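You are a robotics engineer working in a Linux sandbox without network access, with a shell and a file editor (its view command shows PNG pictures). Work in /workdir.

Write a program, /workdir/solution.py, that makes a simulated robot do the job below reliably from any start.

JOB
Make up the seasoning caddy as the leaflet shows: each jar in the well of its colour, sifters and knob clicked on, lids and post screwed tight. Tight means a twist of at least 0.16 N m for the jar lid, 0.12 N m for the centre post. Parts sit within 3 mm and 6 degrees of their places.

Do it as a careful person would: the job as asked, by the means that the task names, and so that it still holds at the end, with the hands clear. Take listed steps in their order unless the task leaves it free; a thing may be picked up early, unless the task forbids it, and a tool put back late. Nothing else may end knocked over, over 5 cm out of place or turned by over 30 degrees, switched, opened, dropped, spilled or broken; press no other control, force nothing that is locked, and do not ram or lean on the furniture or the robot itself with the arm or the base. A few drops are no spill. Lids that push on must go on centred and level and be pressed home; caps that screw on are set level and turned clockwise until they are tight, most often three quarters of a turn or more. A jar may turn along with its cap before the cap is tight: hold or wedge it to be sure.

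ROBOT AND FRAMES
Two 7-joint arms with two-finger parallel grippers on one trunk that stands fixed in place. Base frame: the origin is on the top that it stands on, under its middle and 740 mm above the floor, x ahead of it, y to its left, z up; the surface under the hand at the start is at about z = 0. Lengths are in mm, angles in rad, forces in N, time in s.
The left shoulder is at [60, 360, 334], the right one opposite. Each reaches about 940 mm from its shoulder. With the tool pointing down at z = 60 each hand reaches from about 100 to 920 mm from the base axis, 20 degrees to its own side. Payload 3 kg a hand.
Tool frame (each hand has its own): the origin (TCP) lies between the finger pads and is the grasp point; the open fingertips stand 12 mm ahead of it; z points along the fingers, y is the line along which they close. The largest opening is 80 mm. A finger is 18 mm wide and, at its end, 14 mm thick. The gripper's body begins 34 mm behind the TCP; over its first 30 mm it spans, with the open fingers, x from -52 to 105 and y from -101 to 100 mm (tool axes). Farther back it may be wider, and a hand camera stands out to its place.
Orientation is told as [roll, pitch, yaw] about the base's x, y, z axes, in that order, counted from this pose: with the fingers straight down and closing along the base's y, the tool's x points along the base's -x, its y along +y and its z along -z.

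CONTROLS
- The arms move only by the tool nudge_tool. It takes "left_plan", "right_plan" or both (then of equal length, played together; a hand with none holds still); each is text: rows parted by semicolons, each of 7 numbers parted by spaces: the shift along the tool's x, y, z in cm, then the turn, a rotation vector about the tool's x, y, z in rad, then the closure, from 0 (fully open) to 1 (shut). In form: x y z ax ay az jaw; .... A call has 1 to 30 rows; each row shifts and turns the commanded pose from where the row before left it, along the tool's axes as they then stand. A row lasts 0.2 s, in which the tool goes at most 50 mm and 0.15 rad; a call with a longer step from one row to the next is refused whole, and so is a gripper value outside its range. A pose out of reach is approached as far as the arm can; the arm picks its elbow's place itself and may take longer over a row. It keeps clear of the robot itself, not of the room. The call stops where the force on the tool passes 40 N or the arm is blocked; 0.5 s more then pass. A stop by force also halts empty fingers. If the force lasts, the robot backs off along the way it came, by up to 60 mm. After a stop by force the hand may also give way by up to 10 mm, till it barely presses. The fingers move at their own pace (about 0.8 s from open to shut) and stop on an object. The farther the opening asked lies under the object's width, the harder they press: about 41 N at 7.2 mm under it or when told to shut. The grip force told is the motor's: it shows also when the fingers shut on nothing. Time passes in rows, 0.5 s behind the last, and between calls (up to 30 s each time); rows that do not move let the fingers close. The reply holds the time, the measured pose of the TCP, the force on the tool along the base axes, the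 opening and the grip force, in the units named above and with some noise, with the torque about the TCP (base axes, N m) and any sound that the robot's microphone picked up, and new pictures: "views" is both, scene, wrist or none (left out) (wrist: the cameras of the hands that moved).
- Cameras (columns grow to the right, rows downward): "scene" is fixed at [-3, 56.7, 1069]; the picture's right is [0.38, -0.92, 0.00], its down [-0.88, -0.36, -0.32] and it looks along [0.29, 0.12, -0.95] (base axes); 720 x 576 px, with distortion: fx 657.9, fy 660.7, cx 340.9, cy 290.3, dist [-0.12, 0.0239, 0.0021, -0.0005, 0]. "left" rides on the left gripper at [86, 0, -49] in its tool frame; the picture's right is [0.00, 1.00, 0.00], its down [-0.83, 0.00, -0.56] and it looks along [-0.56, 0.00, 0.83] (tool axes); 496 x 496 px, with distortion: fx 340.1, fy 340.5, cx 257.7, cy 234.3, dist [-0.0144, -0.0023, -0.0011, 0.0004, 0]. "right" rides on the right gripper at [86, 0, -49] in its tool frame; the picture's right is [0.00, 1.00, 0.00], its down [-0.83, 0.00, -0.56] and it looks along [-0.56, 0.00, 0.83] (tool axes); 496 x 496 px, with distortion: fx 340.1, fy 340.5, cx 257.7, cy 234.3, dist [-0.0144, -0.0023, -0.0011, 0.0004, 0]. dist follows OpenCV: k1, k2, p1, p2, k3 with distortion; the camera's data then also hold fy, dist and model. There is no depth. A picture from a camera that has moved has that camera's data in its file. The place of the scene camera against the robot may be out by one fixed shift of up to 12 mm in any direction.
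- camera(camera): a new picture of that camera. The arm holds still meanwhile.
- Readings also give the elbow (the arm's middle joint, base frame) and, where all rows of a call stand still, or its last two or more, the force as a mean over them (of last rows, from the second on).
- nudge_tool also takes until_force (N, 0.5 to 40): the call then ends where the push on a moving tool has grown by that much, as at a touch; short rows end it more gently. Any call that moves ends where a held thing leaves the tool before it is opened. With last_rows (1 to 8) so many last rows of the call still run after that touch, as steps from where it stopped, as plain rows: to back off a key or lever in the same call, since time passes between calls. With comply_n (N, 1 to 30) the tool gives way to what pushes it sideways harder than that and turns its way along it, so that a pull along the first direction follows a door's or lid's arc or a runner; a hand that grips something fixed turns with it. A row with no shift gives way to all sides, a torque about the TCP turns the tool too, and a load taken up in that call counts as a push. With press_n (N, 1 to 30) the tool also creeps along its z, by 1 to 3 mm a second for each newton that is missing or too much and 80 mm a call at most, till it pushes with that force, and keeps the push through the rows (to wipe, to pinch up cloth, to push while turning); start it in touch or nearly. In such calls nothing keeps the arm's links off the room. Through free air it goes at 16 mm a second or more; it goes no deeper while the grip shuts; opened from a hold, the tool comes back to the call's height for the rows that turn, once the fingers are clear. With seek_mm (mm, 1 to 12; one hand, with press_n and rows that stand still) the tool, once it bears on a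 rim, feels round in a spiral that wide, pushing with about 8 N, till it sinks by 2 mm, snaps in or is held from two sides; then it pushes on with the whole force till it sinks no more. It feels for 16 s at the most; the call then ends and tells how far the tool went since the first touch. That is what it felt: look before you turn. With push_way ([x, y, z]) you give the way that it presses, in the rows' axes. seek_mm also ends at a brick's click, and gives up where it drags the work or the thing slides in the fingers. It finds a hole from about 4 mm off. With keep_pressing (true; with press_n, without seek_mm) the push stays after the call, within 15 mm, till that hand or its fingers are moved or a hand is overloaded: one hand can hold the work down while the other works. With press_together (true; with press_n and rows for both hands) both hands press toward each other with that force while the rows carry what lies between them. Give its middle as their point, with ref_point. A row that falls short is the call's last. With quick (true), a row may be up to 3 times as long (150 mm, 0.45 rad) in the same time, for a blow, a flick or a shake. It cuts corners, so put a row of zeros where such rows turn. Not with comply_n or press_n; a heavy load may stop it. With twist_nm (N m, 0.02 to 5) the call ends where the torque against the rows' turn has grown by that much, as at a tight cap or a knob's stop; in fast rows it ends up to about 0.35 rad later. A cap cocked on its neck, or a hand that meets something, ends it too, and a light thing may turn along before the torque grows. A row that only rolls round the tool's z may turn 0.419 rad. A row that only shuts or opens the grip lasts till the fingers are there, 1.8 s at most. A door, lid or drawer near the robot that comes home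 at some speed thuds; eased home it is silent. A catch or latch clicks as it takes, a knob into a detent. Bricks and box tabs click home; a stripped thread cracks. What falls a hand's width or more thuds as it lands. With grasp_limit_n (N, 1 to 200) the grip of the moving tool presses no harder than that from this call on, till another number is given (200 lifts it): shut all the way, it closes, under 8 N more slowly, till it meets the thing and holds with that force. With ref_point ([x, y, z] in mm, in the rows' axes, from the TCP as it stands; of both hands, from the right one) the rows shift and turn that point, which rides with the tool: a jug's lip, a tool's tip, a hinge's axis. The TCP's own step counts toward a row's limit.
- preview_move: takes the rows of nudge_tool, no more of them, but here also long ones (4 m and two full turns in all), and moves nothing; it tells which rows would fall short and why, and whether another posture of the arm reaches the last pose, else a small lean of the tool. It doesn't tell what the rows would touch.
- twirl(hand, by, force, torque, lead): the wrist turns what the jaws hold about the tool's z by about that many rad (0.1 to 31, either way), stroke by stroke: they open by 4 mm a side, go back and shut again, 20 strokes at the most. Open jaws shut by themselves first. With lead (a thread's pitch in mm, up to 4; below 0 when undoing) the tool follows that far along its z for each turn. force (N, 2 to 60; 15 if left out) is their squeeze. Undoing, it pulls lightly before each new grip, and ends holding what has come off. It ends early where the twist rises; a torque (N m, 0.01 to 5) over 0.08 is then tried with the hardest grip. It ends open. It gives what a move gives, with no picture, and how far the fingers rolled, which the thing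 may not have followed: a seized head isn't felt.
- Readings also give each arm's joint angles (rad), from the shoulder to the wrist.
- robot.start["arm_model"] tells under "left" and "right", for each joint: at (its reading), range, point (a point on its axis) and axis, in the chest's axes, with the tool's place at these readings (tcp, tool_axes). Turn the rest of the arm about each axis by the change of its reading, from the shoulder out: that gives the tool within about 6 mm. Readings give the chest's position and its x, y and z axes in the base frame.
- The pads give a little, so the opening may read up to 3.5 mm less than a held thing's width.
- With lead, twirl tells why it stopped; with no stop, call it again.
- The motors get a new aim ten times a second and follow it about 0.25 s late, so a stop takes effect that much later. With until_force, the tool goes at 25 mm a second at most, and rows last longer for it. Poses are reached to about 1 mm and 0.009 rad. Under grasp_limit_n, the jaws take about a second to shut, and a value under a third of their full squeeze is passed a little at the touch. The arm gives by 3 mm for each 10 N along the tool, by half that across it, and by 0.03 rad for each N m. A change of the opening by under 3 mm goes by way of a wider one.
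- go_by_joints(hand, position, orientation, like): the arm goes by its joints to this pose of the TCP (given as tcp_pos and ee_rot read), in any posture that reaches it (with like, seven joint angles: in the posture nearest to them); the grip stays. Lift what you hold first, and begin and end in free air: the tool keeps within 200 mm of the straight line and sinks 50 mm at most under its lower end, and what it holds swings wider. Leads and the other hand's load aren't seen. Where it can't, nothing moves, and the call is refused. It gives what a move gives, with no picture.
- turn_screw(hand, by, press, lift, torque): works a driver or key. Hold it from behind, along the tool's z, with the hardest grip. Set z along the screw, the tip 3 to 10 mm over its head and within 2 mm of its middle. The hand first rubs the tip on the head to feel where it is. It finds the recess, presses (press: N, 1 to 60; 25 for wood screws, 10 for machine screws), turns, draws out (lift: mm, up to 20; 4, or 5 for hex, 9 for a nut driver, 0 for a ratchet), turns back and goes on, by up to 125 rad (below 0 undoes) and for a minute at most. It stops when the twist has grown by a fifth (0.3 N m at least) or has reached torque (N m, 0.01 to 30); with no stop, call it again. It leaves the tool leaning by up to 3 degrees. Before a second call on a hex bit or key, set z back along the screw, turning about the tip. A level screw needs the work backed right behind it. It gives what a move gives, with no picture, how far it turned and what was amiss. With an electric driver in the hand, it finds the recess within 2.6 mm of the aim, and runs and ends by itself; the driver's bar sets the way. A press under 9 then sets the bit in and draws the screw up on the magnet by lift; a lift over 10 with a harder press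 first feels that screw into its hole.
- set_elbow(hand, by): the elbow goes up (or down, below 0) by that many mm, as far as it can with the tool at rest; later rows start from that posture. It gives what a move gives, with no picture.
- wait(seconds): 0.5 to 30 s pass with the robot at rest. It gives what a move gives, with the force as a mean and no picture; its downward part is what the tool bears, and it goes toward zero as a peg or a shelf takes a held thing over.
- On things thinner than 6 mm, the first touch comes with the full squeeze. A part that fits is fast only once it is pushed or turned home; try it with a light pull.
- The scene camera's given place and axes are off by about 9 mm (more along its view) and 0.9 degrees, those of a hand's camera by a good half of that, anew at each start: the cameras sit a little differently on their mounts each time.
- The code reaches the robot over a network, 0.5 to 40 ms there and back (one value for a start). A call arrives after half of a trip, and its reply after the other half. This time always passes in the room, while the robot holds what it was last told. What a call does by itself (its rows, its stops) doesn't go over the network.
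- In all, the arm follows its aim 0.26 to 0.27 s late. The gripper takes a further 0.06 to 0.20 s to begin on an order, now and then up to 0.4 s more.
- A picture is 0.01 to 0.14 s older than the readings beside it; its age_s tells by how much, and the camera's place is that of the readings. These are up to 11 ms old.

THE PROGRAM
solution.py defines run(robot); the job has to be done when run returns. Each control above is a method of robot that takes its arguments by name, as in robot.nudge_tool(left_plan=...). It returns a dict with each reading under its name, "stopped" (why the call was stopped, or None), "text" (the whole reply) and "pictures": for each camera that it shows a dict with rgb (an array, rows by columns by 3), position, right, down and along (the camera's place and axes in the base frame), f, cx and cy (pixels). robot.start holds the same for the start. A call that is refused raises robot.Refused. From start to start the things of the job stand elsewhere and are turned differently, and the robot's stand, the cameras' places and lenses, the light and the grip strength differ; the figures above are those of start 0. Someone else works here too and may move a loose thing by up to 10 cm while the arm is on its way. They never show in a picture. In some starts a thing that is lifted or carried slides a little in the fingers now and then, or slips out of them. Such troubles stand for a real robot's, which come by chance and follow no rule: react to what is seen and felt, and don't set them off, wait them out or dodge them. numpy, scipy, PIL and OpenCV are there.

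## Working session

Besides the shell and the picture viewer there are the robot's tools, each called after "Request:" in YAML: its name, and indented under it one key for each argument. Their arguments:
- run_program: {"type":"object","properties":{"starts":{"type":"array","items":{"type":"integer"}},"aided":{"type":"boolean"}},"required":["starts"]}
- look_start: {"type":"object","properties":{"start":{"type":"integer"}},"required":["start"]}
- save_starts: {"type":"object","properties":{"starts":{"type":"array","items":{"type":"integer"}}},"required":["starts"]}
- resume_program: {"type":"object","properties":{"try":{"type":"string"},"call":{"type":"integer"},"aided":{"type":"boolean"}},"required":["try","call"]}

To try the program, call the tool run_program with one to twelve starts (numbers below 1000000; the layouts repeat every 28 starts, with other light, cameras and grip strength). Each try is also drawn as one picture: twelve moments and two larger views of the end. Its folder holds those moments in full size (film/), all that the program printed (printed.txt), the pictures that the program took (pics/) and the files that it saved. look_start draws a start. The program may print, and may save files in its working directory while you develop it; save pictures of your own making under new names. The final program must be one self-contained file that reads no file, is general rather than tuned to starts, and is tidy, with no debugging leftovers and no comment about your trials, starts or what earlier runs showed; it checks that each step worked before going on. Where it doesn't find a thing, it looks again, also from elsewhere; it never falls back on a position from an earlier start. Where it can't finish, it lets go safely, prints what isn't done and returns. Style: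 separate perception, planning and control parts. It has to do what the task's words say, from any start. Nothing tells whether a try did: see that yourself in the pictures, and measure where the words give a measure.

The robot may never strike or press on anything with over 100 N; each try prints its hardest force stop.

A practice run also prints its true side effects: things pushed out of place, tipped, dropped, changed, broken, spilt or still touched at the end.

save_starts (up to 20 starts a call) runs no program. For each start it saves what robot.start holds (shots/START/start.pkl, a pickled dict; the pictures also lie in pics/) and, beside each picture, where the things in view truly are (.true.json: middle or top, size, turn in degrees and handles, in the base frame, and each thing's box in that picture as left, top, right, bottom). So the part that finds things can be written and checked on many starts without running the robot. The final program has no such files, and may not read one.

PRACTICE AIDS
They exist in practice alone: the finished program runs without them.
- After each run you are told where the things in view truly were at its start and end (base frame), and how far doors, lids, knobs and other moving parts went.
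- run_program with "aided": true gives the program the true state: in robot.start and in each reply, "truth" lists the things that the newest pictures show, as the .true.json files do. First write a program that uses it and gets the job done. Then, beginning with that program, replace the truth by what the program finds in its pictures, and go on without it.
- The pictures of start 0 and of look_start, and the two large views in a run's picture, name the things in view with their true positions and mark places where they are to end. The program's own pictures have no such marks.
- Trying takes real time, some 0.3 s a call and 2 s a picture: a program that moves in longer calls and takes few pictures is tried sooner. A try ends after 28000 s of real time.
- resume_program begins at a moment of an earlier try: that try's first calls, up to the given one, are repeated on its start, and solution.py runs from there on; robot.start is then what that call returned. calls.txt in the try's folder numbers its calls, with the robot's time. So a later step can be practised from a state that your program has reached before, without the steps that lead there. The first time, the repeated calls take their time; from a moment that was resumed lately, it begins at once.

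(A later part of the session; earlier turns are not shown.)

```bash
cd /workdir; cat dev/ed.py; echo ------; cat dev/e1.py; echo ------; wc -l src/*.py; cat mk.sh; cat dryall.sh
```

```text
def sub(f,a,b,n=1):
    f='/workdir/'+(f if '/' in f else 'src/'+f)
    s=open(f).read(); assert s.count(a)==n,(f,a,s.count(a)); open(f,'w').write(s.replace(a,b))
------
from dev.ed import sub
# lamp
sub('s3_arm', '''def under_stand(point):''', '''LAMP_DEPTH, LAMP_FOOT = 210.0, 770.0                    # lamps stand out from the back wall, above some height


def under_stand(point):''')
sub('s3_arm', '''low fingers may come nearer


LAMP''', '''low fingers may come nearer
LAMP''')
sub('s3_arm', '''        x, y, _, radius = np.moveaxis(balls, -1, 0)
        walls = np.minimum(back - x, np.minimum(left - y, y - right)) - radius - 10
''', '''        x, y, z, radius = np.moveaxis(balls, -1, 0)
        lamps = np.maximum(back - LAMP_DEPTH - x, LAMP_FOOT - z)
        walls = np.min([back - x, lamps, left - y, y - right], 0) - radius - 10
''')
sub('s3_arm', '''distance_upper_bound=self.FAR + berth + balls[..., 3].max())''', '''distance_upper_bound=self.FAR + berth + balls[..., 3].max(initial=0))''')
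sub('s3_arm', '''            nodes = np.concatenate([self.ends, extra[self._free(extra, margin, slope)] if len(extra) else extra])
''', '''            nodes = np.concatenate([self.ends, extra[self._free(extra, margin, slope)]])
''')
# bumps
sub('s5_rig', '''class Rig:''', '''class Bump(Trouble):
    """An arm has met something on its way."""


class Rig:''')
sub('s5_rig', '''        if reply["stopped"] or self.distance(hand, tool) > 6:
            raise Trouble(f"the {hand} arm did not arrive: {reply['stopped']}")
''', '''        if any(word in str(reply["stopped"]) for word in ("force", "blocked")):
            raise Bump(f"the {hand} arm met something")
        if reply["stopped"] or self.distance(hand, tool) > 6:
            raise Trouble(f"the {hand} arm did not arrive: {reply['stopped']}")
''')
sub('s6_skills', '''                        self.cruise, refused, self.rng).find()
            for joints in way:
                try:
                    self.rig.glide(hand, joints)
                except Refusal:
                    refused.append(joints)
                    break
''', '''                        self.cruise, refused + self.bumps[hand], self.rng).find()
            for joints in way:
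                before = self.rig.joints(hand)
                try:
                    self.rig.glide(hand, joints)
                except Refusal:
                    refused.append(joints)
                    break
                except Bump:
                    self.bumps[hand].append(self.rig.joints(hand))
                    self.planner.barred[hand].append(goal)
                    self.rig.glide(hand, before)
                    raise
''')
sub('s6_skills', '''        self.cruise, self.parked, self.load = BLIND_CRUISE, set(), None
''', '''        self.cruise, self.parked, self.load = BLIND_CRUISE, set(), None
        self.bumps = {hand: [] for hand in HANDS}       # postures in which an arm has met something unknown
''')
# colours
sub('s2b_colour', '''    """From -1 to 1: whether each pixel shows this material rather than a floor or anything else."""
    odds = likelihood(colour_features(view), material) / background(view)
''', '''    """From -1 to 1: whether each pixel shows this material rather than a floor, another label or anything else."""
    features = colour_features(view)
    rivals = [likelihood(features, colour) for colour in COLOURS if material in COLOURS and colour != material]
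    odds = likelihood(features, material) / sum(rivals, background(view))
''')
sub('s2d_parts', '''    (score,), (area,) = colour_score(part.shape, part.pose[None], sights)
    return support + 0.6 * score / (area + 300) - 0.58
''', '''    names = [name for name in SHAPES if name.endswith(part.kind)]
    scores = {name: colour_score(SHAPES[name], part.pose[None], sights) for name in names}
    (score,), (area,) = scores[part.name]
    mistaken = any(other > score + 0.1 * area for (other,), _ in scores.values())
    return support + 0.6 * score / (area + 300) - 0.58 - mistaken
''')
# round parts keep their spin
sub('s2e_scene', '''        part.sights = trial.sights
        self.move(part, trial.pose)
        return True
''', '''        if not part.shape.square and part is not self.caddy:
            trial.pose[:3, :3] = (turned_onto(part.pose[:3, 2], trial.pose[:3, 2]) @ part.pose)[:3, :3]
        part.sights = trial.sights
        self.move(part, trial.pose)
        return True
''')
# held pose
sub('s2e_scene', '''def held_pose(name, pose, view, tool):''', '''def held_pose(name, pose, view, tool, may_have_slid=True):''')
sub('s2e_scene', '''        if fits[0][0] > 0.75:
''', '''        if fits[0][0] > 0.75 or not may_have_slid:
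''')
sub('s6_skills', '''held_pose(part.name, pose, self.view(hand), tool), tool[:3, 3])''', '''held_pose(part.name, pose, self.view(hand), tool, False), tool[:3, 3])''')
# askew grips
sub('s5_rig', '''    def grips(self, hand, kind):
        """Whether the shut fingers are as far apart as a part of this kind is wide."""
        return self.holds(hand) and abs(self.opening(hand) - WIDTH[kind]) < 3.5
''', '''    def grips(self, hand, kind, askew=False):
        """Whether the shut fingers are as far apart as a part of this kind is wide, or as a jar is askew."""
        excess = self.opening(hand) - WIDTH[kind]
        return self.holds(hand) and -3.5 < excess < (14.5 if askew and kind == "jar" else 3.5)
''')
sub('s6_skills', '''    def grip(self, hand, part):
        self.rig.set_opening(hand, 0)
        if not self.rig.grips(hand, part.kind):
''', '''    def grip(self, hand, part, askew=False):
        self.rig.set_opening(hand, 0)
        if not self.rig.grips(hand, part.kind, askew):
''')
sub('s6_skills', '''        self.rig.set_opening(hand, OPENING[kind])
        self.rig.slide''', '''        self.rig.set_opening(hand, max(OPENING[kind], self.rig.opening(hand) + 10))
        self.rig.slide''')
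sub('s6_skills', '''        pose = self.reach_for(part, hold)
        self.grip(hold.hand, part)
''', '''        pose = self.reach_for(part, hold)
        self.grip(hold.hand, part, askew=True)
''')
sub('s6_skills', '''0 if shut else OPENING[part.kind])''', '''0 if shut else opening_for(part))''')
sub('s4b_plan', '''def fingertips(tools, opening):''', '''def opening_for(part):
    """How wide the fingers come to a part; a lying jar may be rolled on to a corner."""
    return OPENING[part.kind] + 7 * (part.lies and part.shape.square)


def fingertips(tools, opening):''')
sub('s4b_plan', '''fingertips(tools, OPENING[part.kind])[..., 2]''', '''fingertips(tools, opening_for(part))[..., 2]''')
sub('s4b_plan', '''cramped=cramped and part), OPENING[part.kind]
''', '''cramped=cramped and part), opening_for(part)
''')
sub('s4b_plan', '''        A cramped jar may be met askew; the pads then square it up.
''', '''        A cramped jar may be met askew.
''')
sub('s7_job', '''            except Trouble as setback:
''', '''            except (Trouble, ValueError, IndexError) as setback:
''')
------
   138 src/s0_head.py
   205 src/s1_shapes.py
   201 src/s2a_view.py
   117 src/s2b_colour.py
   112 src/s2c_table.py
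   143 src/s2d_parts.py
   208 src/s2e_scene.py
   341 src/s3_arm.py
    28 src/s4a_look.py
   387 src/s4b_plan.py
   129 src/s5_rig.py
   480 src/s6_skills.py
   112 src/s7_job.py
  2601 total
#!/bin/sh
cd /workdir; cat src/s*.py > solution.py; [ "$1" = dev ] && cat dev/tail.py >> solution.py; python -m py_compile solution.py && wc -l solution.py
export OMP_NUM_THREADS=1 OPENBLAS_NUM_THREADS=1; cd /workdir; echo "$@" | tr ' ' '\n' | xargs -P2 -I{} sh -c 'python -m dev.dry {} > /tmp/dry{}.txt 2>&1'; for n in "$@"; do uniq /tmp/dry$n.txt | grep -v "made up\|given up"; done
```

```bash
cd /workdir; cp -r src src_bak_024; cat > dev/ed.py <<'E'
def sub(f,a,b,n=1):
    if not f.endswith(('.py','.sh')): f+='.py'
    f='/workdir/'+(f if '/' in f else 'src/'+f)
    s=open(f).read(); assert s.count(a)==n,(f,a,s.count(a)); open(f,'w').write(s.replace(a,b))
E
export OMP_NUM_THREADS=1 OPENBLAS_NUM_THREADS=1; python -m dev.e1 && ./mk.sh dev; awk 'length>120{print FILENAME": "FNR}' src/*.py; cat src/s0_head.py src/s1_shapes.py
```

```text
2742 solution.py
"""Make up the seasoning caddy: jars into their wells, then sifters, lids, centre post and knob.

Lengths are in mm, angles in rad, forces in N.  A pose is a 4 x 4 matrix in the base frame.  A part's own
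frame has its origin in the middle of its foot and z along its axis.
"""
import heapq
from dataclasses import dataclass, field
from functools import lru_cache, partial
from itertools import islice, product
from typing import NamedTuple

import cv2
import numpy as np
from scipy import ndimage
from scipy.optimize import least_squares
from scipy.spatial import cKDTree
from scipy.spatial.transform import Rotation

HANDS = ("left", "right")
UP = np.array([0.0, 0.0, 1.0])
TURN = 2 * np.pi


class Trouble(Exception):
    """A step did not work out; the caller may look again and try another way."""


# ======================================================================================================
# Geometry
# ======================================================================================================

def _spin(angle, i, j):
    angle = np.asarray(angle, float)
    pose = np.zeros(angle.shape + (4, 4)) + np.eye(4)
    pose[..., i, i] = pose[..., j, j] = np.cos(angle)
    pose[..., j, i] = np.sin(angle)
    pose[..., i, j] = -np.sin(angle)
    return pose


def rot_x(angle):
    return _spin(angle, 1, 2)


def rot_y(angle):
    return _spin(angle, 2, 0)


def rot_z(angle):
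    return _spin(angle, 0, 1)


def shift(vector):
    vector = np.asarray(vector, float)
    pose = np.zeros(vector.shape[:-1] + (4, 4)) + np.eye(4)
    pose[..., :3, 3] = vector
    return pose


def twist(vector):
    """The pose of a shift (first three numbers) with a rotation vector (last three)."""
    vector = np.asarray(vector, float)
    pose = shift(vector[..., :3])
    pose[..., :3, :3] = Rotation.from_rotvec(vector[..., 3:]).as_matrix()
    return pose


def untwist(pose):
    return np.concatenate([pose[..., :3, 3], Rotation.from_matrix(pose[..., :3, :3]).as_rotvec()], -1)


def inverse(pose):
    return np.linalg.inv(pose)


def place(pose, points):
    """Points (n, 3) carried by one pose or by a stack of poses."""
    return points @ np.swapaxes(pose[..., :3, :3], -1, -2) + pose[..., None, :3, 3]


def carry_balls(pose, balls):
    """The same for balls, which are rows of x, y, z and radius."""
    centres = place(pose, balls[:, :3])
    return np.concatenate([centres, np.broadcast_to(balls[:, 3:], centres.shape[:-1] + (1,))], -1)


def balls_at(points, radius):
    return np.c_[points, np.full(len(points), radius)]


def about(point, motion):
    """A motion given in base axes, with its turn made about a point."""
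    return shift(point) @ motion @ shift(-np.asarray(point))


def length(vectors):
    return np.linalg.norm(vectors, axis=-1)


def unit(vectors):
    return vectors / np.maximum(length(vectors), 1e-9)[..., None]


def wrap(angle):
    return (angle + np.pi) % TURN - np.pi


def lean(pose):
    """How far a pose's z axis is from pointing up."""
    return np.arccos(np.clip(pose[..., 2, 2], -1, 1))


def angle_between(first, second):
    return length(untwist(inverse(first) @ second)[..., 3:])


def turned_onto(axis, goal):
    """The least turn that brings one direction onto another."""
    normal = np.cross(axis, goal)
    return twist(np.r_[0, 0, 0, unit(normal) * np.arctan2(length(normal), axis @ goal)])


def grid(*axes):
    return np.stack(np.meshgrid(*axes, indexing="ij"), -1).reshape(-1, len(axes)).astype(float)


TOOL_DOWN = np.diag([-1.0, 1.0, -1.0, 1.0])


def pose_from_reading(position, angles):
    return shift(position) @ rot_z(angles[2]) @ rot_y(angles[1]) @ rot_x(angles[0]) @ TOOL_DOWN


def angles_of(tool):
    turn = tool @ TOOL_DOWN
    yaw = np.arctan2(turn[1, 0], turn[0, 0])
    rest = rot_z(-yaw) @ turn
    return np.array([np.arctan2(-rest[1, 2], rest[1, 1]), np.arctan2(-rest[2, 0], rest[0, 0]), yaw])


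# ======================================================================================================
# The parts
# ======================================================================================================

COLOURS = ("red", "yellow", "green", "purple", "blue")      # anticlockwise round the caddy
WELL_CIRCLE, WELL_HALF, WELL_FLOOR, CADDY_TOP = 72.0, 22.8, 10.0, 27.9


def rounded_square(points, half, corner):
    """Signed distance of points from a square with rounded corners; a circle if `corner` equals `half`."""
    beyond = abs(points[..., :2]) - np.asarray(half - corner)[..., None]
    return length(np.maximum(beyond, 0)) + np.minimum(beyond.max(-1), 0) - corner


class Shape:
    """A solid of stacked rings, sampled into coloured patches and into edges.

    A ring is (z, half width, corner radius or None if round, sharp, material up to the next ring); they
    run from the middle of the foot outwards, up, and in to the middle of the top.
    """

    SIDES = 40

    def __init__(self, rings):
        sizes, sharp, materials = [], [], []
        for ring, after in zip(rings, rings[1:] + rings[-1:]):
            first, last = (np.array([z, half, corner or half]) for z, half, corner, *_ in (ring, after))
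            steps = int(length((last - first)[:2]) / 7) + 1
            sizes += list(np.linspace(first, last, steps + 1)[:-1])
            sharp += [ring[3]] + [False] * (steps - 1)
            materials += [ring[4]] * steps
        z, half, corner = np.array(sizes).T[..., None]
        outer = np.flatnonzero(half > 1e-6)
        self.profile = [values[outer, 0] for values in (z + 1e-4 * np.arange(len(z))[:, None], half, corner)]
        self.height, self.half_width = z.max(), half.max()
        self.square = bool((corner < half).any())
        levels = np.linspace(0, self.height, int(self.height / 8) + 3)[1:-1]
        self.balls = np.c_[levels[:, None] * UP, np.interp(levels, *self.profile[:2]) * (1.2 if self.square else 1.03)]

        angle = np.arange(self.SIDES) * TURN / self.SIDES
        outward, radius = np.c_[np.cos(angle), np.sin(angle)], half + 0 * angle
        for _ in range(8):
            radius = radius - rounded_square(radius[..., None] * outward, half, corner)
        mesh = np.dstack([radius[..., None] * outward, z + 0 * angle])
        beside = np.roll(mesh, -1, 1)
        faces = np.cross(beside[1:] - mesh[:-1], mesh[1:] - beside[:-1]) / 2
        normals = unit(faces)
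        chosen = grid(range(len(faces)), range(self.SIDES)).sum(1) % 3 == 0
        self.points = ((mesh + beside)[:-1] + (mesh + beside)[1:]).reshape(-1, 3)[chosen] / 4
        self.areas = 3 * faces.reshape(-1, 3)[chosen]
        self.materials = np.repeat(materials[:-1], self.SIDES)[chosen]
        self.cloud = mesh[outer].reshape(-1, 3)

        along_rings = [mesh[1:-1], beside[1:-1], normals[:-1], normals[1:]]
        across_rings = [mesh[:-1], mesh[1:], normals, np.roll(normals, 1, 1)]
        self.edges = np.concatenate([np.stack(e, 2).reshape(-1, 4, 3) for e in (along_rings, across_rings)])
        self.sharp = np.r_[np.repeat(sharp[1:-1], self.SIDES), np.zeros(normals[..., 0].size, bool)]

    def mark(self, corners, step=6.0):
        """Adds the outline of something level that is seen from above."""
        for first, second in zip(corners, np.roll(corners, -1, 0)):
            ends = np.linspace(first, second, int(length(second - first) / step) + 2)
            self.edges = np.concatenate([self.edges, [[a, b, UP, UP] for a, b in zip(ends, ends[1:])]])
            self.sharp = np.r_[self.sharp, np.ones(len(ends) - 1, bool)]

    def keep_edges(self, chosen):
        self.edges, self.sharp = self.edges[chosen], self.sharp[chosen]

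    def paint(self, points, area, material):
        """Adds level patches of another material."""
        self.points = np.concatenate([self.points, points])
        self.areas = np.concatenate([self.areas, np.tile(UP * area / len(points), (len(points), 1))])
        self.materials = np.r_[self.materials, [material] * len(points)]

    def contains(self, points, skin):
        """Whether points lie deeper than `skin` inside."""
        z = points[..., 2]
        half, corner = (np.interp(z + skin, self.profile[0], sizes) for sizes in self.profile[1:])
        return (rounded_square(points, half, corner) < -skin) & (z > skin) & (z < self.height - skin)


def jar_shape(colour):
    spice = colour + " spice"
    return Shape([(0, 0, None, False, spice), (0, 20, 4, False, spice), (1.5, 21.6, 5, False, spice),
                  (33, 21.9, 5, True, colour), (66.3, 21.9, 5, True, spice), (74, 21.3, 5, False, spice),
                  (81, 18.2, None, False, "glass"), (82.3, 19.5, None, False, "glass"),
                  (87.6, 19.1, None, False, "glass"), (90.3, 17.2, None, False, "glass"),
                  (95.4, 17.1, None, True, "glass"), (95.4, 15, None, False, spice), (95.4, 0, None, False, spice)])


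def turned_shape(*bands, sharp=()):
    """A round solid from bands of a material and its pairs of height and radius; `sharp` pairs are creases."""
    return Shape([(*pair, None, pair in sharp, material) for material, *pairs in bands for pair in pairs])


def well_pose(colour):
    """Where a jar stands in the caddy's frame."""
    return rot_z(COLOURS.index(colour) * TURN / 5) @ shift([WELL_CIRCLE, 0, WELL_FLOOR])


def caddy_shape():
    shape = turned_shape(("wood", (0, 0), (0, 112.7), (CADDY_TOP, 112.7), (CADDY_TOP, 3), (40, 3), (40, 0)))
    shape.points, shape.areas, shape.materials = shape.points[:0], shape.areas[:0], shape.materials[:0]
    shape.keep_edges(length(shape.edges[:, 0, :2]) < 4)
    balls = grid(np.arange(-108, 109, 9), np.arange(-108, 109, 9), [CADDY_TOP - 5], [6.5])
    shape.balls = balls[length(balls[:, :2]) < 108]
    square, top = np.array([[1, 1, 0], [-1, 1, 0], [-1, -1, 0], [1, -1, 0]]), CADDY_TOP - WELL_FLOOR
    for colour in COLOURS:
        well = well_pose(colour)
        shape.mark(place(well, square * WELL_HALF + [0, 0, top]))
        shape.mark(place(well, square * [5, 17, 0] + [31, 0, top]))
        shape.paint(place(well, grid([-14, -5, 5, 14], [-14, -5, 5, 14], [3])), 1400, colour)
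        shape.paint(place(well, grid([29, 33], [-12, 0, 12], [top])), 340, colour)
    return shape


def sifter_shape():
    """Its side lies in shade, so only the rim and the middle hole count as edges."""
    shape = turned_shape(("shade", (0, 0), (0, 19.2)), ("white", (7.3, 19.4), (8.6, 18.6), (8.6, 0)),
                         sharp=[(7.3, 19.4)])
    shape.keep_edges(shape.edges[:, 0, 2] > 6)
    shape.mark(place(rot_z(np.arange(8) * TURN / 8), np.array([[2.0, 0, 8.6]]))[:, 0])
    return shape


KNOB_CREASES = [(0, 7.8), (0, 13.8), (4.6, 19.2), (13.3, 19.1)]
SHAPES = {
    "caddy": caddy_shape(),
    "sifter": sifter_shape(),
    "lid": turned_shape(("black", (0, 0), (0, 23.5), (20.6, 22.3), (20.6, 0)), sharp=[(20.6, 22.3)]),
    "post": turned_shape(("brown", (0, 0), (0, 17), (6, 17), (8.2, 11), (125.3, 10.9)),
                         ("steel", (125.3, 6), (135.5, 5.9), (136.5, 4.5), (136.5, 0)), sharp=[(125.3, 10.9)]),
    "knob": turned_shape(("hole", (0, 0)), ("brown", *KNOB_CREASES, (20, 18.8), (24, 15.9), (27, 8.8), (28.6, 3),
                                            (29, 0)), sharp=KNOB_CREASES),
    **{colour + " jar": jar_shape(colour) for colour in COLOURS}}
NEEDED = {**{name: 1 for name in SHAPES}, "sifter": 5, "lid": 5}


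@dataclass(eq=False)
class Part:
    name: str
    pose: np.ndarray
    sights: list = field(default_factory=list)      # views, with depth pictures, of it where it is now
    base: "Part" = None                             # what it is mounted on
    turned: float = 0.0                             # how far it has been screwed on
    slack: bool = False                             # on its thread, but not tight yet

    @property
    def shape(self):
        return SHAPES[self.name]

    @property
    def kind(self):
        return self.name.split()[-1]

    @property
    def middle(self):
        return place(self.pose, UP[None] * self.shape.height / 2)[0]

    @property
    def stands(self):
        return lean(self.pose) < 1e-3

    @property
    def lies(self):
        """Whether it is a long part on its side."""
        return self.kind in ("jar", "post") and lean(self.pose) > 0.8

    @property
    def floor(self):
        return self.cloud()[:, 2].min()

    def cloud(self):
        return place(self.pose, self.shape.cloud)

    def balls(self):
        return carry_balls(self.pose, self.shape.balls)

    def stack(self):
        """This part and all that it is mounted on, from the top down."""
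        return [self] + (self.base.stack() if self.base else [])


@dataclass(eq=False)
class Seat:
    """Where a part of some name belongs."""
    name: str
    base: Part
    offset: np.ndarray

    @property
    def pose(self):
        return self.base.pose @ self.offset


def seats_for(kind, parts):
    """The seats for one kind of part on what is mounted so far."""
    base_kind, height = {"jar": ("caddy", 0), "sifter": ("jar", 89.0), "lid": ("sifter", -10.0),
                         "post": ("caddy", CADDY_TOP), "knob": ("post", 125.4)}[kind]
    bases = [part for part in parts if part.kind == base_kind and part.stack()[-1].kind == "caddy"]
    if kind == "jar":
        return [Seat(colour + " jar", base, well_pose(colour)) for base in bases for colour in COLOURS]
    return [Seat(kind, base, shift(UP * height)) for base in bases]
```

```bash
cd /workdir; cat src/s3_arm.py src/s4a_look.py
```

```text
# ======================================================================================================
# Planning: the arms and the room that they move in
# ======================================================================================================

JOINT_RANGE = np.array([[-2.862, 2.862], [-1.727, 1.727], [-2.862, 2.862], [0.105, 3.036],
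                        [-2.862, 2.862], [-0.575, 3.124], [-3.647, 2.076]])
USUAL_RANGE = np.array([[-2.8, 2.8], [-1.05, 1.68], [-1.5, 1.5], [0.4, 2.99],      # the arm doesn't foul itself
                        [-1.45, 1.45], [0.08, 3.08], [-3.6, 2.03]])
UPPER_ARM, FOREARM, WRIST = np.array([[82.5, 0, 316], [-82.5, 0, 384], [-88, 0, 207]])
SHOULDER = {"left": np.array([60.0, 360, 334]), "right": np.array([60.0, -360, 334])}

# Balls (x, y, z, radius) that fill each link of the right arm in its own frame, and the hand in the tool frame.
LINK_BALLS = [np.array(balls, float) for balls in (
    [(0, -80, 0, 55), (0, -30, 0, 58), (0, 0, -120, 60), (0, 0, -180, 60), (0, -35, -65, 58)],
    [(0, 30, 0, 58), (0, 80, 0, 55), (0, 35, 65, 58), (0, 0, 120, 58), (0, 0, 170, 57)],
    [(0, 0, 216, 58), (25, 15, 262, 55), (82, 60, 316, 54), (82, 20, 316, 54)],
    [(0, -20, 0, 54), (0, -60, 0, 54), (-82, 0, 100, 57), (-55, -18, 40, 56), (-82, 0, 55, 55)],
    [(0, 30, 0, 48), (0, 82, 0, 48), (0, 0, -225, 55), (0, 45, -180, 42), (0, 78, -135, 32),
     (0, 88, -95, 30), (0, 92, -55, 32)],
    [(0, -9, 0, 48), (-45, 0, 0, 45), (-88, 0, -38, 45), (-88, 0, 0, 45), (-88, 0, 35, 45),
     (-88, 0, 75, 45)])]
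LINK_OF_BALL = np.concatenate([[link] * len(balls) for link, balls in enumerate(LINK_BALLS)])
HAND_BALLS = np.concatenate([
    grid([0], np.linspace(-76, 76, 7), [-76], [28]),                    # body
    grid([-14, 14], np.linspace(-90, 90, 13), [-45], [11]),             # its front edges
    grid([-38, 38], [-22, 0, 22], [-58, -85], [15]),                    # camera bracket
    grid([0], [-62, 62], [-125], [28]),                                 # grip on the last link
    [(93, 0, -64, 19), (66, 0, -76, 13), (55, 0, -125, 28)]])           # camera and its stalk
FINGER_BALLS = np.concatenate([grid([-4, 4], [5, 9], [7], [5]), grid([-2, 2], [8], [-3], [8]),
                               [(0, 10, -14, 10), (0, 13, -26, 13)]])


def hand_balls(opening):
    finger = FINGER_BALLS + [0, opening / 2, 0, 0]
    return np.concatenate([HAND_BALLS, finger, finger * [1, -1, 1, 1]])


def ball_gap(first, second):
    """Smallest distance between two sets of balls, for each entry of their leading axes."""
    apart = length(first[..., :, None, :3] - second[..., None, :, :3])
    return (apart - first[..., :, None, 3] - second[..., None, :, 3]).min((-1, -2))


def joint_margin(joints, limits=JOINT_RANGE):
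    return np.minimum(joints - limits[:, 0], limits[:, 1] - joints)


def awkwardness(joints):
    """Cost of a posture: joints near their ends, a swung-out elbow, a twisted or stretched arm."""
    near_end = np.maximum(0, 0.3 - joint_margin(joints)) ** 2 @ [20, 20, 20, 8, 20, 20, 20]
    stretched = 12 * np.maximum(0, 1.05 - joints[..., 3]) ** 2
    return near_end + stretched + 0.6 * abs(joints[..., 2]) + 0.25 * joints[..., 4] ** 2


class Arm:
    """Kinematics of one arm.  All methods take stacks of postures or poses."""

    def __init__(self, hand):
        self.hand = hand
        self.shoulder = SHOULDER[hand]
        mirror = 1 if hand == "right" else -1
        self.sign = np.array([mirror, 1, mirror, 1, mirror, 1, mirror])
        self.link_balls = [balls * [1, mirror, 1, 1] for balls in LINK_BALLS]

    def frames(self, joints):
        angles = joints * self.sign
        frame, frames = shift(self.shoulder), []
        for index, offset in enumerate([None, None, None, UPPER_ARM, FOREARM, None, WRIST]):
            if offset is not None:
                frame = frame @ shift(offset)
            frame = frame @ (rot_y if index % 2 else rot_z)(angles[..., index])
            frames.append(frame)
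        return frames

    def tool(self, joints):
        return self.frames(joints)[-1]

    def balls(self, joints):
        """The balls of the links, and the tool's pose."""
        frames = self.frames(joints)
        return np.concatenate([carry_balls(f, b) for f, b in zip(frames, self.link_balls)], -2), frames[-1]

    def follow(self, joints, tools):
        """The postures that the robot's own least-motion control takes along a row of tool poses."""
        path, margin = [], np.minimum(joint_margin(joints) - 0.003, 0.02)
        for target in tools:
            for _ in range(3):
                frames = np.array(self.frames(joints))
                tool = frames[-1]
                axes = frames[np.arange(7), :3, [2, 1, 2, 1, 2, 1, 2]] * self.sign[:, None]
                jacobian = np.hstack([np.cross(axes, tool[:3, 3] - frames[:, :3, 3]) / 1000, axes]).T
                error = np.r_[(target[:3, 3] - tool[:3, 3]) / 1000, untwist(target @ inverse(tool))[3:]]
                joints = joints + jacobian.T @ np.linalg.solve(jacobian @ jacobian.T + 1e-5 * np.eye(6), error)
            if length(error[:3]) > 5e-4 or (joint_margin(joints) < margin).any():
                break
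            path.append(joints)
        return np.array(path).reshape(-1, 7)

    def postures(self, tools, samples=96):
        """Postures that reach the tool poses, as the pose's index and the joint angles of each."""
        last = np.linspace(*USUAL_RANGE[6], samples + 2)[1:-1] * self.sign[6]
        wrist = tools[:, None, :3, :3] @ rot_z(-last)[:, :3, :3]
        reach = tools[:, None, :3, 3] - wrist @ WRIST - self.shoulder
        upper, fore = length(UPPER_ARM), length(FOREARM)
        bend = ((reach ** 2).sum(-1) - upper ** 2 - fore ** 2) / (2 * upper * fore)
        index, sample = np.nonzero(abs(bend) < 1)
        wrist, reach, t7 = wrist[index, sample], reach[index, sample], last[sample]
        t4 = np.arctan2(82.5, 316) + np.arctan2(82.5, 384) + np.arccos(bend[index, sample])
        from_forearm = FOREARM + rot_y(-t4)[:, :3, :3] @ UPPER_ARM
        from_wrist = np.einsum("nji,nj->ni", wrist, reach)
        sine = -from_wrist[:, 1] / from_forearm[:, 0]
        t5 = np.arcsin(np.clip(sine, -1, 1))
        t6 = (np.arctan2(from_forearm[:, 0] * np.cos(t5), from_forearm[:, 2])
              - np.arctan2(from_wrist[:, 0], from_wrist[:, 2]))
        t6 = wrap(t6 - 1.27) + 1.27
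        arm = wrist @ (rot_y(-t6) @ rot_z(-t5) @ rot_y(-t4))[:, :3, :3]
        way = np.where(arm[:, 2, 0] < 0, 1, -1)         # whether the upper arm leans forwards or backwards
        t1, t3 = np.arctan2(way * arm[:, 1, 2], way * arm[:, 0, 2]), np.arctan2(way * arm[:, 2, 1], abs(arm[:, 2, 0]))
        t2 = way * np.arccos(np.clip(arm[:, 2, 2], -1, 1))
        joints = np.stack([t1, t2, t3, t4, t5, t6, t7], 1) * self.sign
        good = (abs(sine) <= 1) & (joint_margin(joints, USUAL_RANGE).min(1) > 0)
        return index[good], joints[good]


ARMS = {hand: Arm(hand) for hand in HANDS}


def other_hand(hand):
    return HANDS[1 - HANDS.index(hand)]


def stand_points():
    """Points on the robot's fixed parts: the feet of the arms, and the mast with its bracket."""
    angle = np.linspace(0, TURN, 80, endpoint=False)
    cos, sin = np.cos(angle), np.sin(angle)
    feet, mast = [], []
    for z in np.arange(0, 221, 10):
        front, back, side = (np.interp(z, [10, 20, 70, 140], sizes)
                             for sizes in ([74, 68, 63, 58], [156, 135, 125, 60], [84, 72, 66, 58]))
        ring = np.c_[np.where(cos > 0, front, back) * cos, side * sin * (1 + 0.35 * np.maximum(0, -cos)), 0 * cos]
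        feet += [ring + [*shoulder[:2], z] for shoulder in SHOULDER.values()]
    for z in np.arange(0, 1000, 10):
        radius = 54 if z < 80 else 24
        mast.append(np.c_[radius * cos - 0.28 * max(0, z - 100), radius * sin, z + 0 * cos][::4])
    mast += [np.c_[radius * cos, radius * sin, 75 + 0 * cos][::3] for radius in (32, 43)]
    mast.append(grid(np.arange(-140, 85, 8), np.arange(-30, 31, 10), [80, 95, 110]))
    return np.concatenate(feet), np.concatenate(mast)


FEET, MAST = stand_points()
STAND = np.r_[FEET, MAST]
STAND_TREE = cKDTree(STAND)
KEEP_OUT = cKDTree(FEET - np.sign(FEET) * [0, 9, 0])    # the feet of the arms as the robot's own control sees them
BERTH = 36.0                                            # how far it keeps a hand off; low fingers may come nearer
LAMP_DEPTH, LAMP_FOOT = 210.0, 770.0                    # lamps stand out from the back wall, above some height


def under_stand(point):
    return length(STAND[STAND[:, 2] < 141, :2] - point[:2]).min() < 12


class Room:
    """Everything that one arm must keep off: table, walls, things, the robot itself."""

    FAR = 45.0

    def __init__(self, hand, points, walls, other_joints, barred=(), link_berth=20.0, floor=BOARD):
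        self.arm, self.barred, self.link_berth, self.floor = ARMS[hand], barred, link_berth, floor
        self.things = cKDTree(np.concatenate([points, [[0, 0, -1e4]]]), balanced_tree=False)
        self.walls = walls
        self.other = None
        if other_joints is not None:
            links, tool = ARMS[other_hand(hand)].balls(other_joints)
            self.other = np.concatenate([links, carry_balls(tool, hand_balls(80)[::3] + [0, 0, 0, 8])])
            self.other[:, 3] += 45

    def _gaps(self, tree, balls, berth=0.0):
        apart, _ = tree.query(balls[..., :3], distance_upper_bound=self.FAR + berth + balls[..., 3].max(initial=0))
        return apart - balls[..., 3] - berth

    def gap(self, balls):
        """Free distance around each set of balls, the table top left aside."""
        back, left, right = self.walls
        x, y, z, radius = np.moveaxis(balls, -1, 0)
        lamps = np.maximum(back - LAMP_DEPTH - x, LAMP_FOOT - z)
        walls = np.min([back - x, lamps, left - y, y - right], 0) - radius - 10
        gaps = np.minimum(self._gaps(self.things, balls), self._gaps(STAND_TREE, balls, 2))
        return np.minimum(np.minimum(gaps, walls).min(-1), self.FAR)

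    def hand_gap(self, tools, opening):
        balls, body = carry_balls(tools, hand_balls(opening)), slice(len(HAND_BALLS))
        above_table = (balls[..., 2] - balls[..., 3])[..., body].min(-1) - self.floor
        kept_off = self._gaps(KEEP_OUT, balls, BERTH)
        kept_off = np.where(tools[..., 2, 3] < 26, kept_off[..., body].min(-1), kept_off.min(-1))
        return np.min([self.gap(balls), above_table, kept_off], 0)

    def arm_gap(self, joints):
        """Free distance around the links, and between the arm, its hand and the rest of the robot."""
        links, tool = self.arm.balls(joints)
        hand = carry_balls(tool, np.r_[HAND_BALLS[::2], HAND_BALLS[-3:-2], [(0, 40, 0, 12), (0, -40, 0, 12)]])
        column = links[..., LINK_OF_BALL <= 1, :]
        moving, outer = links[..., LINK_OF_BALL >= 2, :], links[..., LINK_OF_BALL >= 4, :]
        gaps = [self.gap(moving) - self.link_berth, (moving[..., 2] - moving[..., 3]).min(-1) - 20,
                ball_gap(outer, column) - 30, ball_gap(hand, column) - BERTH + 6,
                ball_gap(hand, links[..., (LINK_OF_BALL >= 2) & (LINK_OF_BALL <= 4), :]) + 12]
        if self.other is not None:
            gaps.append(ball_gap(np.concatenate([moving, hand], -2), self.other))
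        return np.min(gaps, 0)

    def free_path(self, joints, tools, opening):
        """The postures along a row of tool poses, as far as the arm can follow it without touching anything."""
        path = self.arm.follow(joints, tools)
        if not len(path):
            return path
        gaps = np.array([self.arm_gap(np.r_[[joints], path]) + 3,
                         self.hand_gap(np.r_[[self.arm.tool(joints)], tools[:len(path)]], opening)])
        free = (gaps[:, 1:] > np.minimum(gaps[:, :1] - 1, 0)).all(0)
        return path[:np.argmin(np.r_[free, False])]

    def best_postures(self, tools, near=None, tries=3):
        """For each tool pose the least awkward posture with free links: its cost (inf if none), its angles."""
        costs, chosen = np.full(len(tools), np.inf), np.zeros((len(tools), 7))
        index, joints = self.arm.postures(tools)
        cost = awkwardness(joints)
        if near is not None:
            cost = cost + 0.5 * abs(joints - near).max(1)
        for posture in self.barred:
            cost = cost + 15 * (abs(joints - posture).max(1) < 0.3)
        for _ in range(tries):
            if not len(index):
                break
            order = np.lexsort((cost, index))
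            first = order[np.r_[True, np.diff(index[order]) > 0]]
            gap = self.arm_gap(joints[first])
            free = first[gap > 0]
            costs[index[free]] = cost[free] + np.maximum(0, 20 - gap[gap > 0]) / 20
            chosen[index] = np.where(np.isinf(costs[index])[:, None], 0, chosen[index])
            chosen[index[first]] = joints[first]
            keep = np.isinf(costs[index]) & (abs(joints - chosen[index]).max(1) > 0.35)
            index, joints, cost = index[keep], joints[keep], cost[keep]
        return costs, chosen

    def sight(self, eyes, target, skip):
        """Whether nothing stands between each eye and the target; `skip` mm round the target don't count."""
        reach = length(eyes - target)[:, None]
        along = skip + (reach - skip) * np.linspace(0, 1, 24)
        points = target + unit(eyes - target)[:, None] * along[..., None]
        balls = np.concatenate([points, np.zeros(along.shape + (1,))], -1)
        columns = np.min([length(points[..., :2] - s[:2]).min(1) for s in SHOULDER.values()], 0)
        return (self._gaps(self.things, balls).min(1) > 10) & (self._gaps(STAND_TREE, balls).min(1) > 10) & (
            columns > 75)


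class Route:
    """Finds a way through joint space that rises clear of loose things and keeps off all that is known."""

    def __init__(self, room, start, goal, opening, load, cruise, shunned, rng):
        self.room, self.opening, self.load, self.cruise, self.rng = room, opening, load, cruise, rng
        self.ends = np.array([start, goal])
        self.shunned = [joints for joints in shunned if abs(self.ends - joints).max(1).min() > 0.25]
        self.end_tools = room.arm.tool(self.ends)
        self.end_gaps, self.end_heights = self._measure(self.ends)[:2]

    def _measure(self, joints):
        tools = self.room.arm.tool(joints)
        hand = hand_balls(self.opening)
        balls = carry_balls(tools, hand if self.load is None else np.concatenate([hand, self.load]))
        gaps = np.minimum(self.room.gap(balls), self.room.arm_gap(joints) + 12)
        gaps = np.minimum(gaps, self.room.hand_gap(tools, self.opening) + 4)
        return gaps, (balls[..., 2] - balls[..., 3]).min(-1), tools

    def _free(self, joints, margin, slope):
        """Whether each posture is free.  Near the two ends less room will do, as they have less."""
        gaps, heights, tools = self._measure(joints)
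        for posture in self.shunned:
            gaps[abs(joints - posture).max(1) < 0.25] = -np.inf
        offsets = tools[:, None, :3, 3] - self.end_tools[:, :3, 3]
        gap_needed = (np.minimum(self.end_gaps, 8) - 2.5 + 0.01 * margin * length(offsets)).min(1)
        height_needed = (self.end_heights - 8 + slope * np.maximum(0, length(offsets[..., :2]) - 15)).min(1)
        return (gaps > np.minimum(gap_needed, margin)) & (heights > np.minimum(height_needed, self.cruise))

    def _leg_free(self, first, second, margin, slope):
        steps = int(abs(second - first) @ [24, 24, 14, 18, 10, 10, 5]) + 3
        return self._free(np.linspace(first, second, steps)[1:-1], margin, slope).all()

    def _above(self, end):
        """Postures straight above one end of the way."""
        rise = np.arange(1, 9) * 35.0
        joints = self.room.arm.follow(self.ends[end], shift(rise[:, None] * UP) @ self.end_tools[end])
        joints = joints[:np.argmin(np.r_[joint_margin(joints, USUAL_RANGE).min(1) > -0.7, False])]
        enough = np.searchsorted(rise, self.cruise + 10 - self.end_heights[end])
        return [joints[i] for i in sorted({min(i, len(joints) - 1) for i in (enough, enough + 2, 7)}) if i >= 0]

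    def _escape(self, end, margin, slope):
        """A chain of postures that leads from one end of the way into open room."""
        chain = [self.ends[end]]
        for _ in range(4):
            joints = chain[-1] + self.rng.normal(0, 0.25, (60, 7))
            joints = joints[(joint_margin(joints).min(1) > 0.05) & self._free(joints, margin, slope)]
            gaps, heights, _ = self._measure(joints)
            merit = np.minimum(gaps, 40) / 10 + np.minimum(heights, 300) / 50 - awkwardness(joints)
            chain += islice((step for step in joints[np.argsort(-merit)[:8]]
                             if self._leg_free(chain[-1], step, margin, slope)), 1)
        return chain[1:]

    def _random(self, count):
        mix = self.rng.uniform(0, 1, (count, 1))
        joints = self.ends[0] * mix + self.ends[1] * (1 - mix)
        joints += self.rng.normal([0, -0.4, 0, -0.35, 0, 0.3, 0], [0.4, 0.3, 0.25, 0.3, 0.3, 0.3, 0.4], (count, 7))
        return np.clip(joints, USUAL_RANGE[:, 0] + 0.15, USUAL_RANGE[:, 1] - 0.15)

    def _search(self, nodes, margin, slope):
        """Shortest way from the first node to the second; legs are checked only when they are needed."""
        cost = abs(nodes[:, None] - nodes).max(-1) + 0.4
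        queue, reached = [(0.0, 0.0, 0, 0)], {}
        while queue:
            _, so_far, node, before = heapq.heappop(queue)
            if node in reached or node and not self._leg_free(nodes[before], nodes[node], margin, slope):
                continue
            reached[node] = reached.get(before, []) + [nodes[node]]
            if node == 1:
                return reached[node]
            for after in set(range(len(nodes))) - set(reached):
                total = so_far + cost[node, after]
                heapq.heappush(queue, (total + (after != 1) * cost[after, 1], total, after, node))
        return None

    def find(self):
        """The postures to go through, near enough to each other for the robot to go straight; or none."""
        above = self._above(0) + self._above(1)
        for count, margin, slope in ((0, 20, 1.2), (16, 16, 0.8), (48, 10, 0.2)):
            escapes = [joints for end in (0, 1) if count for joints in self._escape(end, margin, slope)]
            extra = np.array(above + escapes + list(self._random(count))).reshape(-1, 7)
            nodes = np.concatenate([self.ends, extra[self._free(extra, margin, slope)]])
            way = self._search(nodes, margin, slope)
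            if way:
                return [joints for first, second in zip(way, way[1:])
                        for joints in np.linspace(first, second, int(abs(second - first)[:6].max() / 1.1) + 2)[1:]]
        return []


def plan_look(room, mount, target, distance, near, opening, seen_from=(), pitches=(0, 0.3, 0.6, 0.9, 1.2),
              floor=60.0, steep=0.3):
    """Postures (best first, with costs) from which the hand's camera shows the target, if possible anew."""
    yaw, pitch = grid(np.arange(24) * TURN / 24, pitches).T
    turn = rot_z(yaw) @ rot_y(pitch) @ TOOL_DOWN
    ray = (turn @ mount)[:, :3, :3] @ unit(np.array([0, -0.06, 1]))
    eyes = target - distance * ray
    tools = shift(eyes - (turn @ mount)[:, :3, 3]) @ turn
    lowest = carry_balls(tools, hand_balls(opening)) @ [0, 0, 1, -1]
    usable = np.flatnonzero((lowest.min(1) > floor) & (room.hand_gap(tools, opening) > 22)
                            & room.sight(eyes, target, 62))
    cost, joints = room.best_postures(tools[usable], near)
    cost += steep * np.arccos(-ray[usable, 2])
    for eye in seen_from:
        cost += 6 * np.maximum(0, 0.8 - np.arccos(np.clip(ray[usable] @ unit(target - eye), -1, 1)))
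    return [(cost[i], joints[i]) for i in np.argsort(cost)[:4] if np.isfinite(cost[i])]


def plan_rest(room):
    """Postures in which an arm is out of the other's way: high, drawn in, turned to its own side."""
    side = np.sign(room.arm.shoulder[1])
    bearing = side * np.radians(np.arange(80, -21, -10))
    tools = shift(room.arm.shoulder * [1, 1, 0]) @ rot_z(bearing) @ shift([340, 0, 470]) @ TOOL_DOWN
    cost, joints = room.best_postures(tools)
    free = np.isfinite(cost) & (room.hand_gap(tools, 80) > 30)
    return list(joints[free][:3])
```

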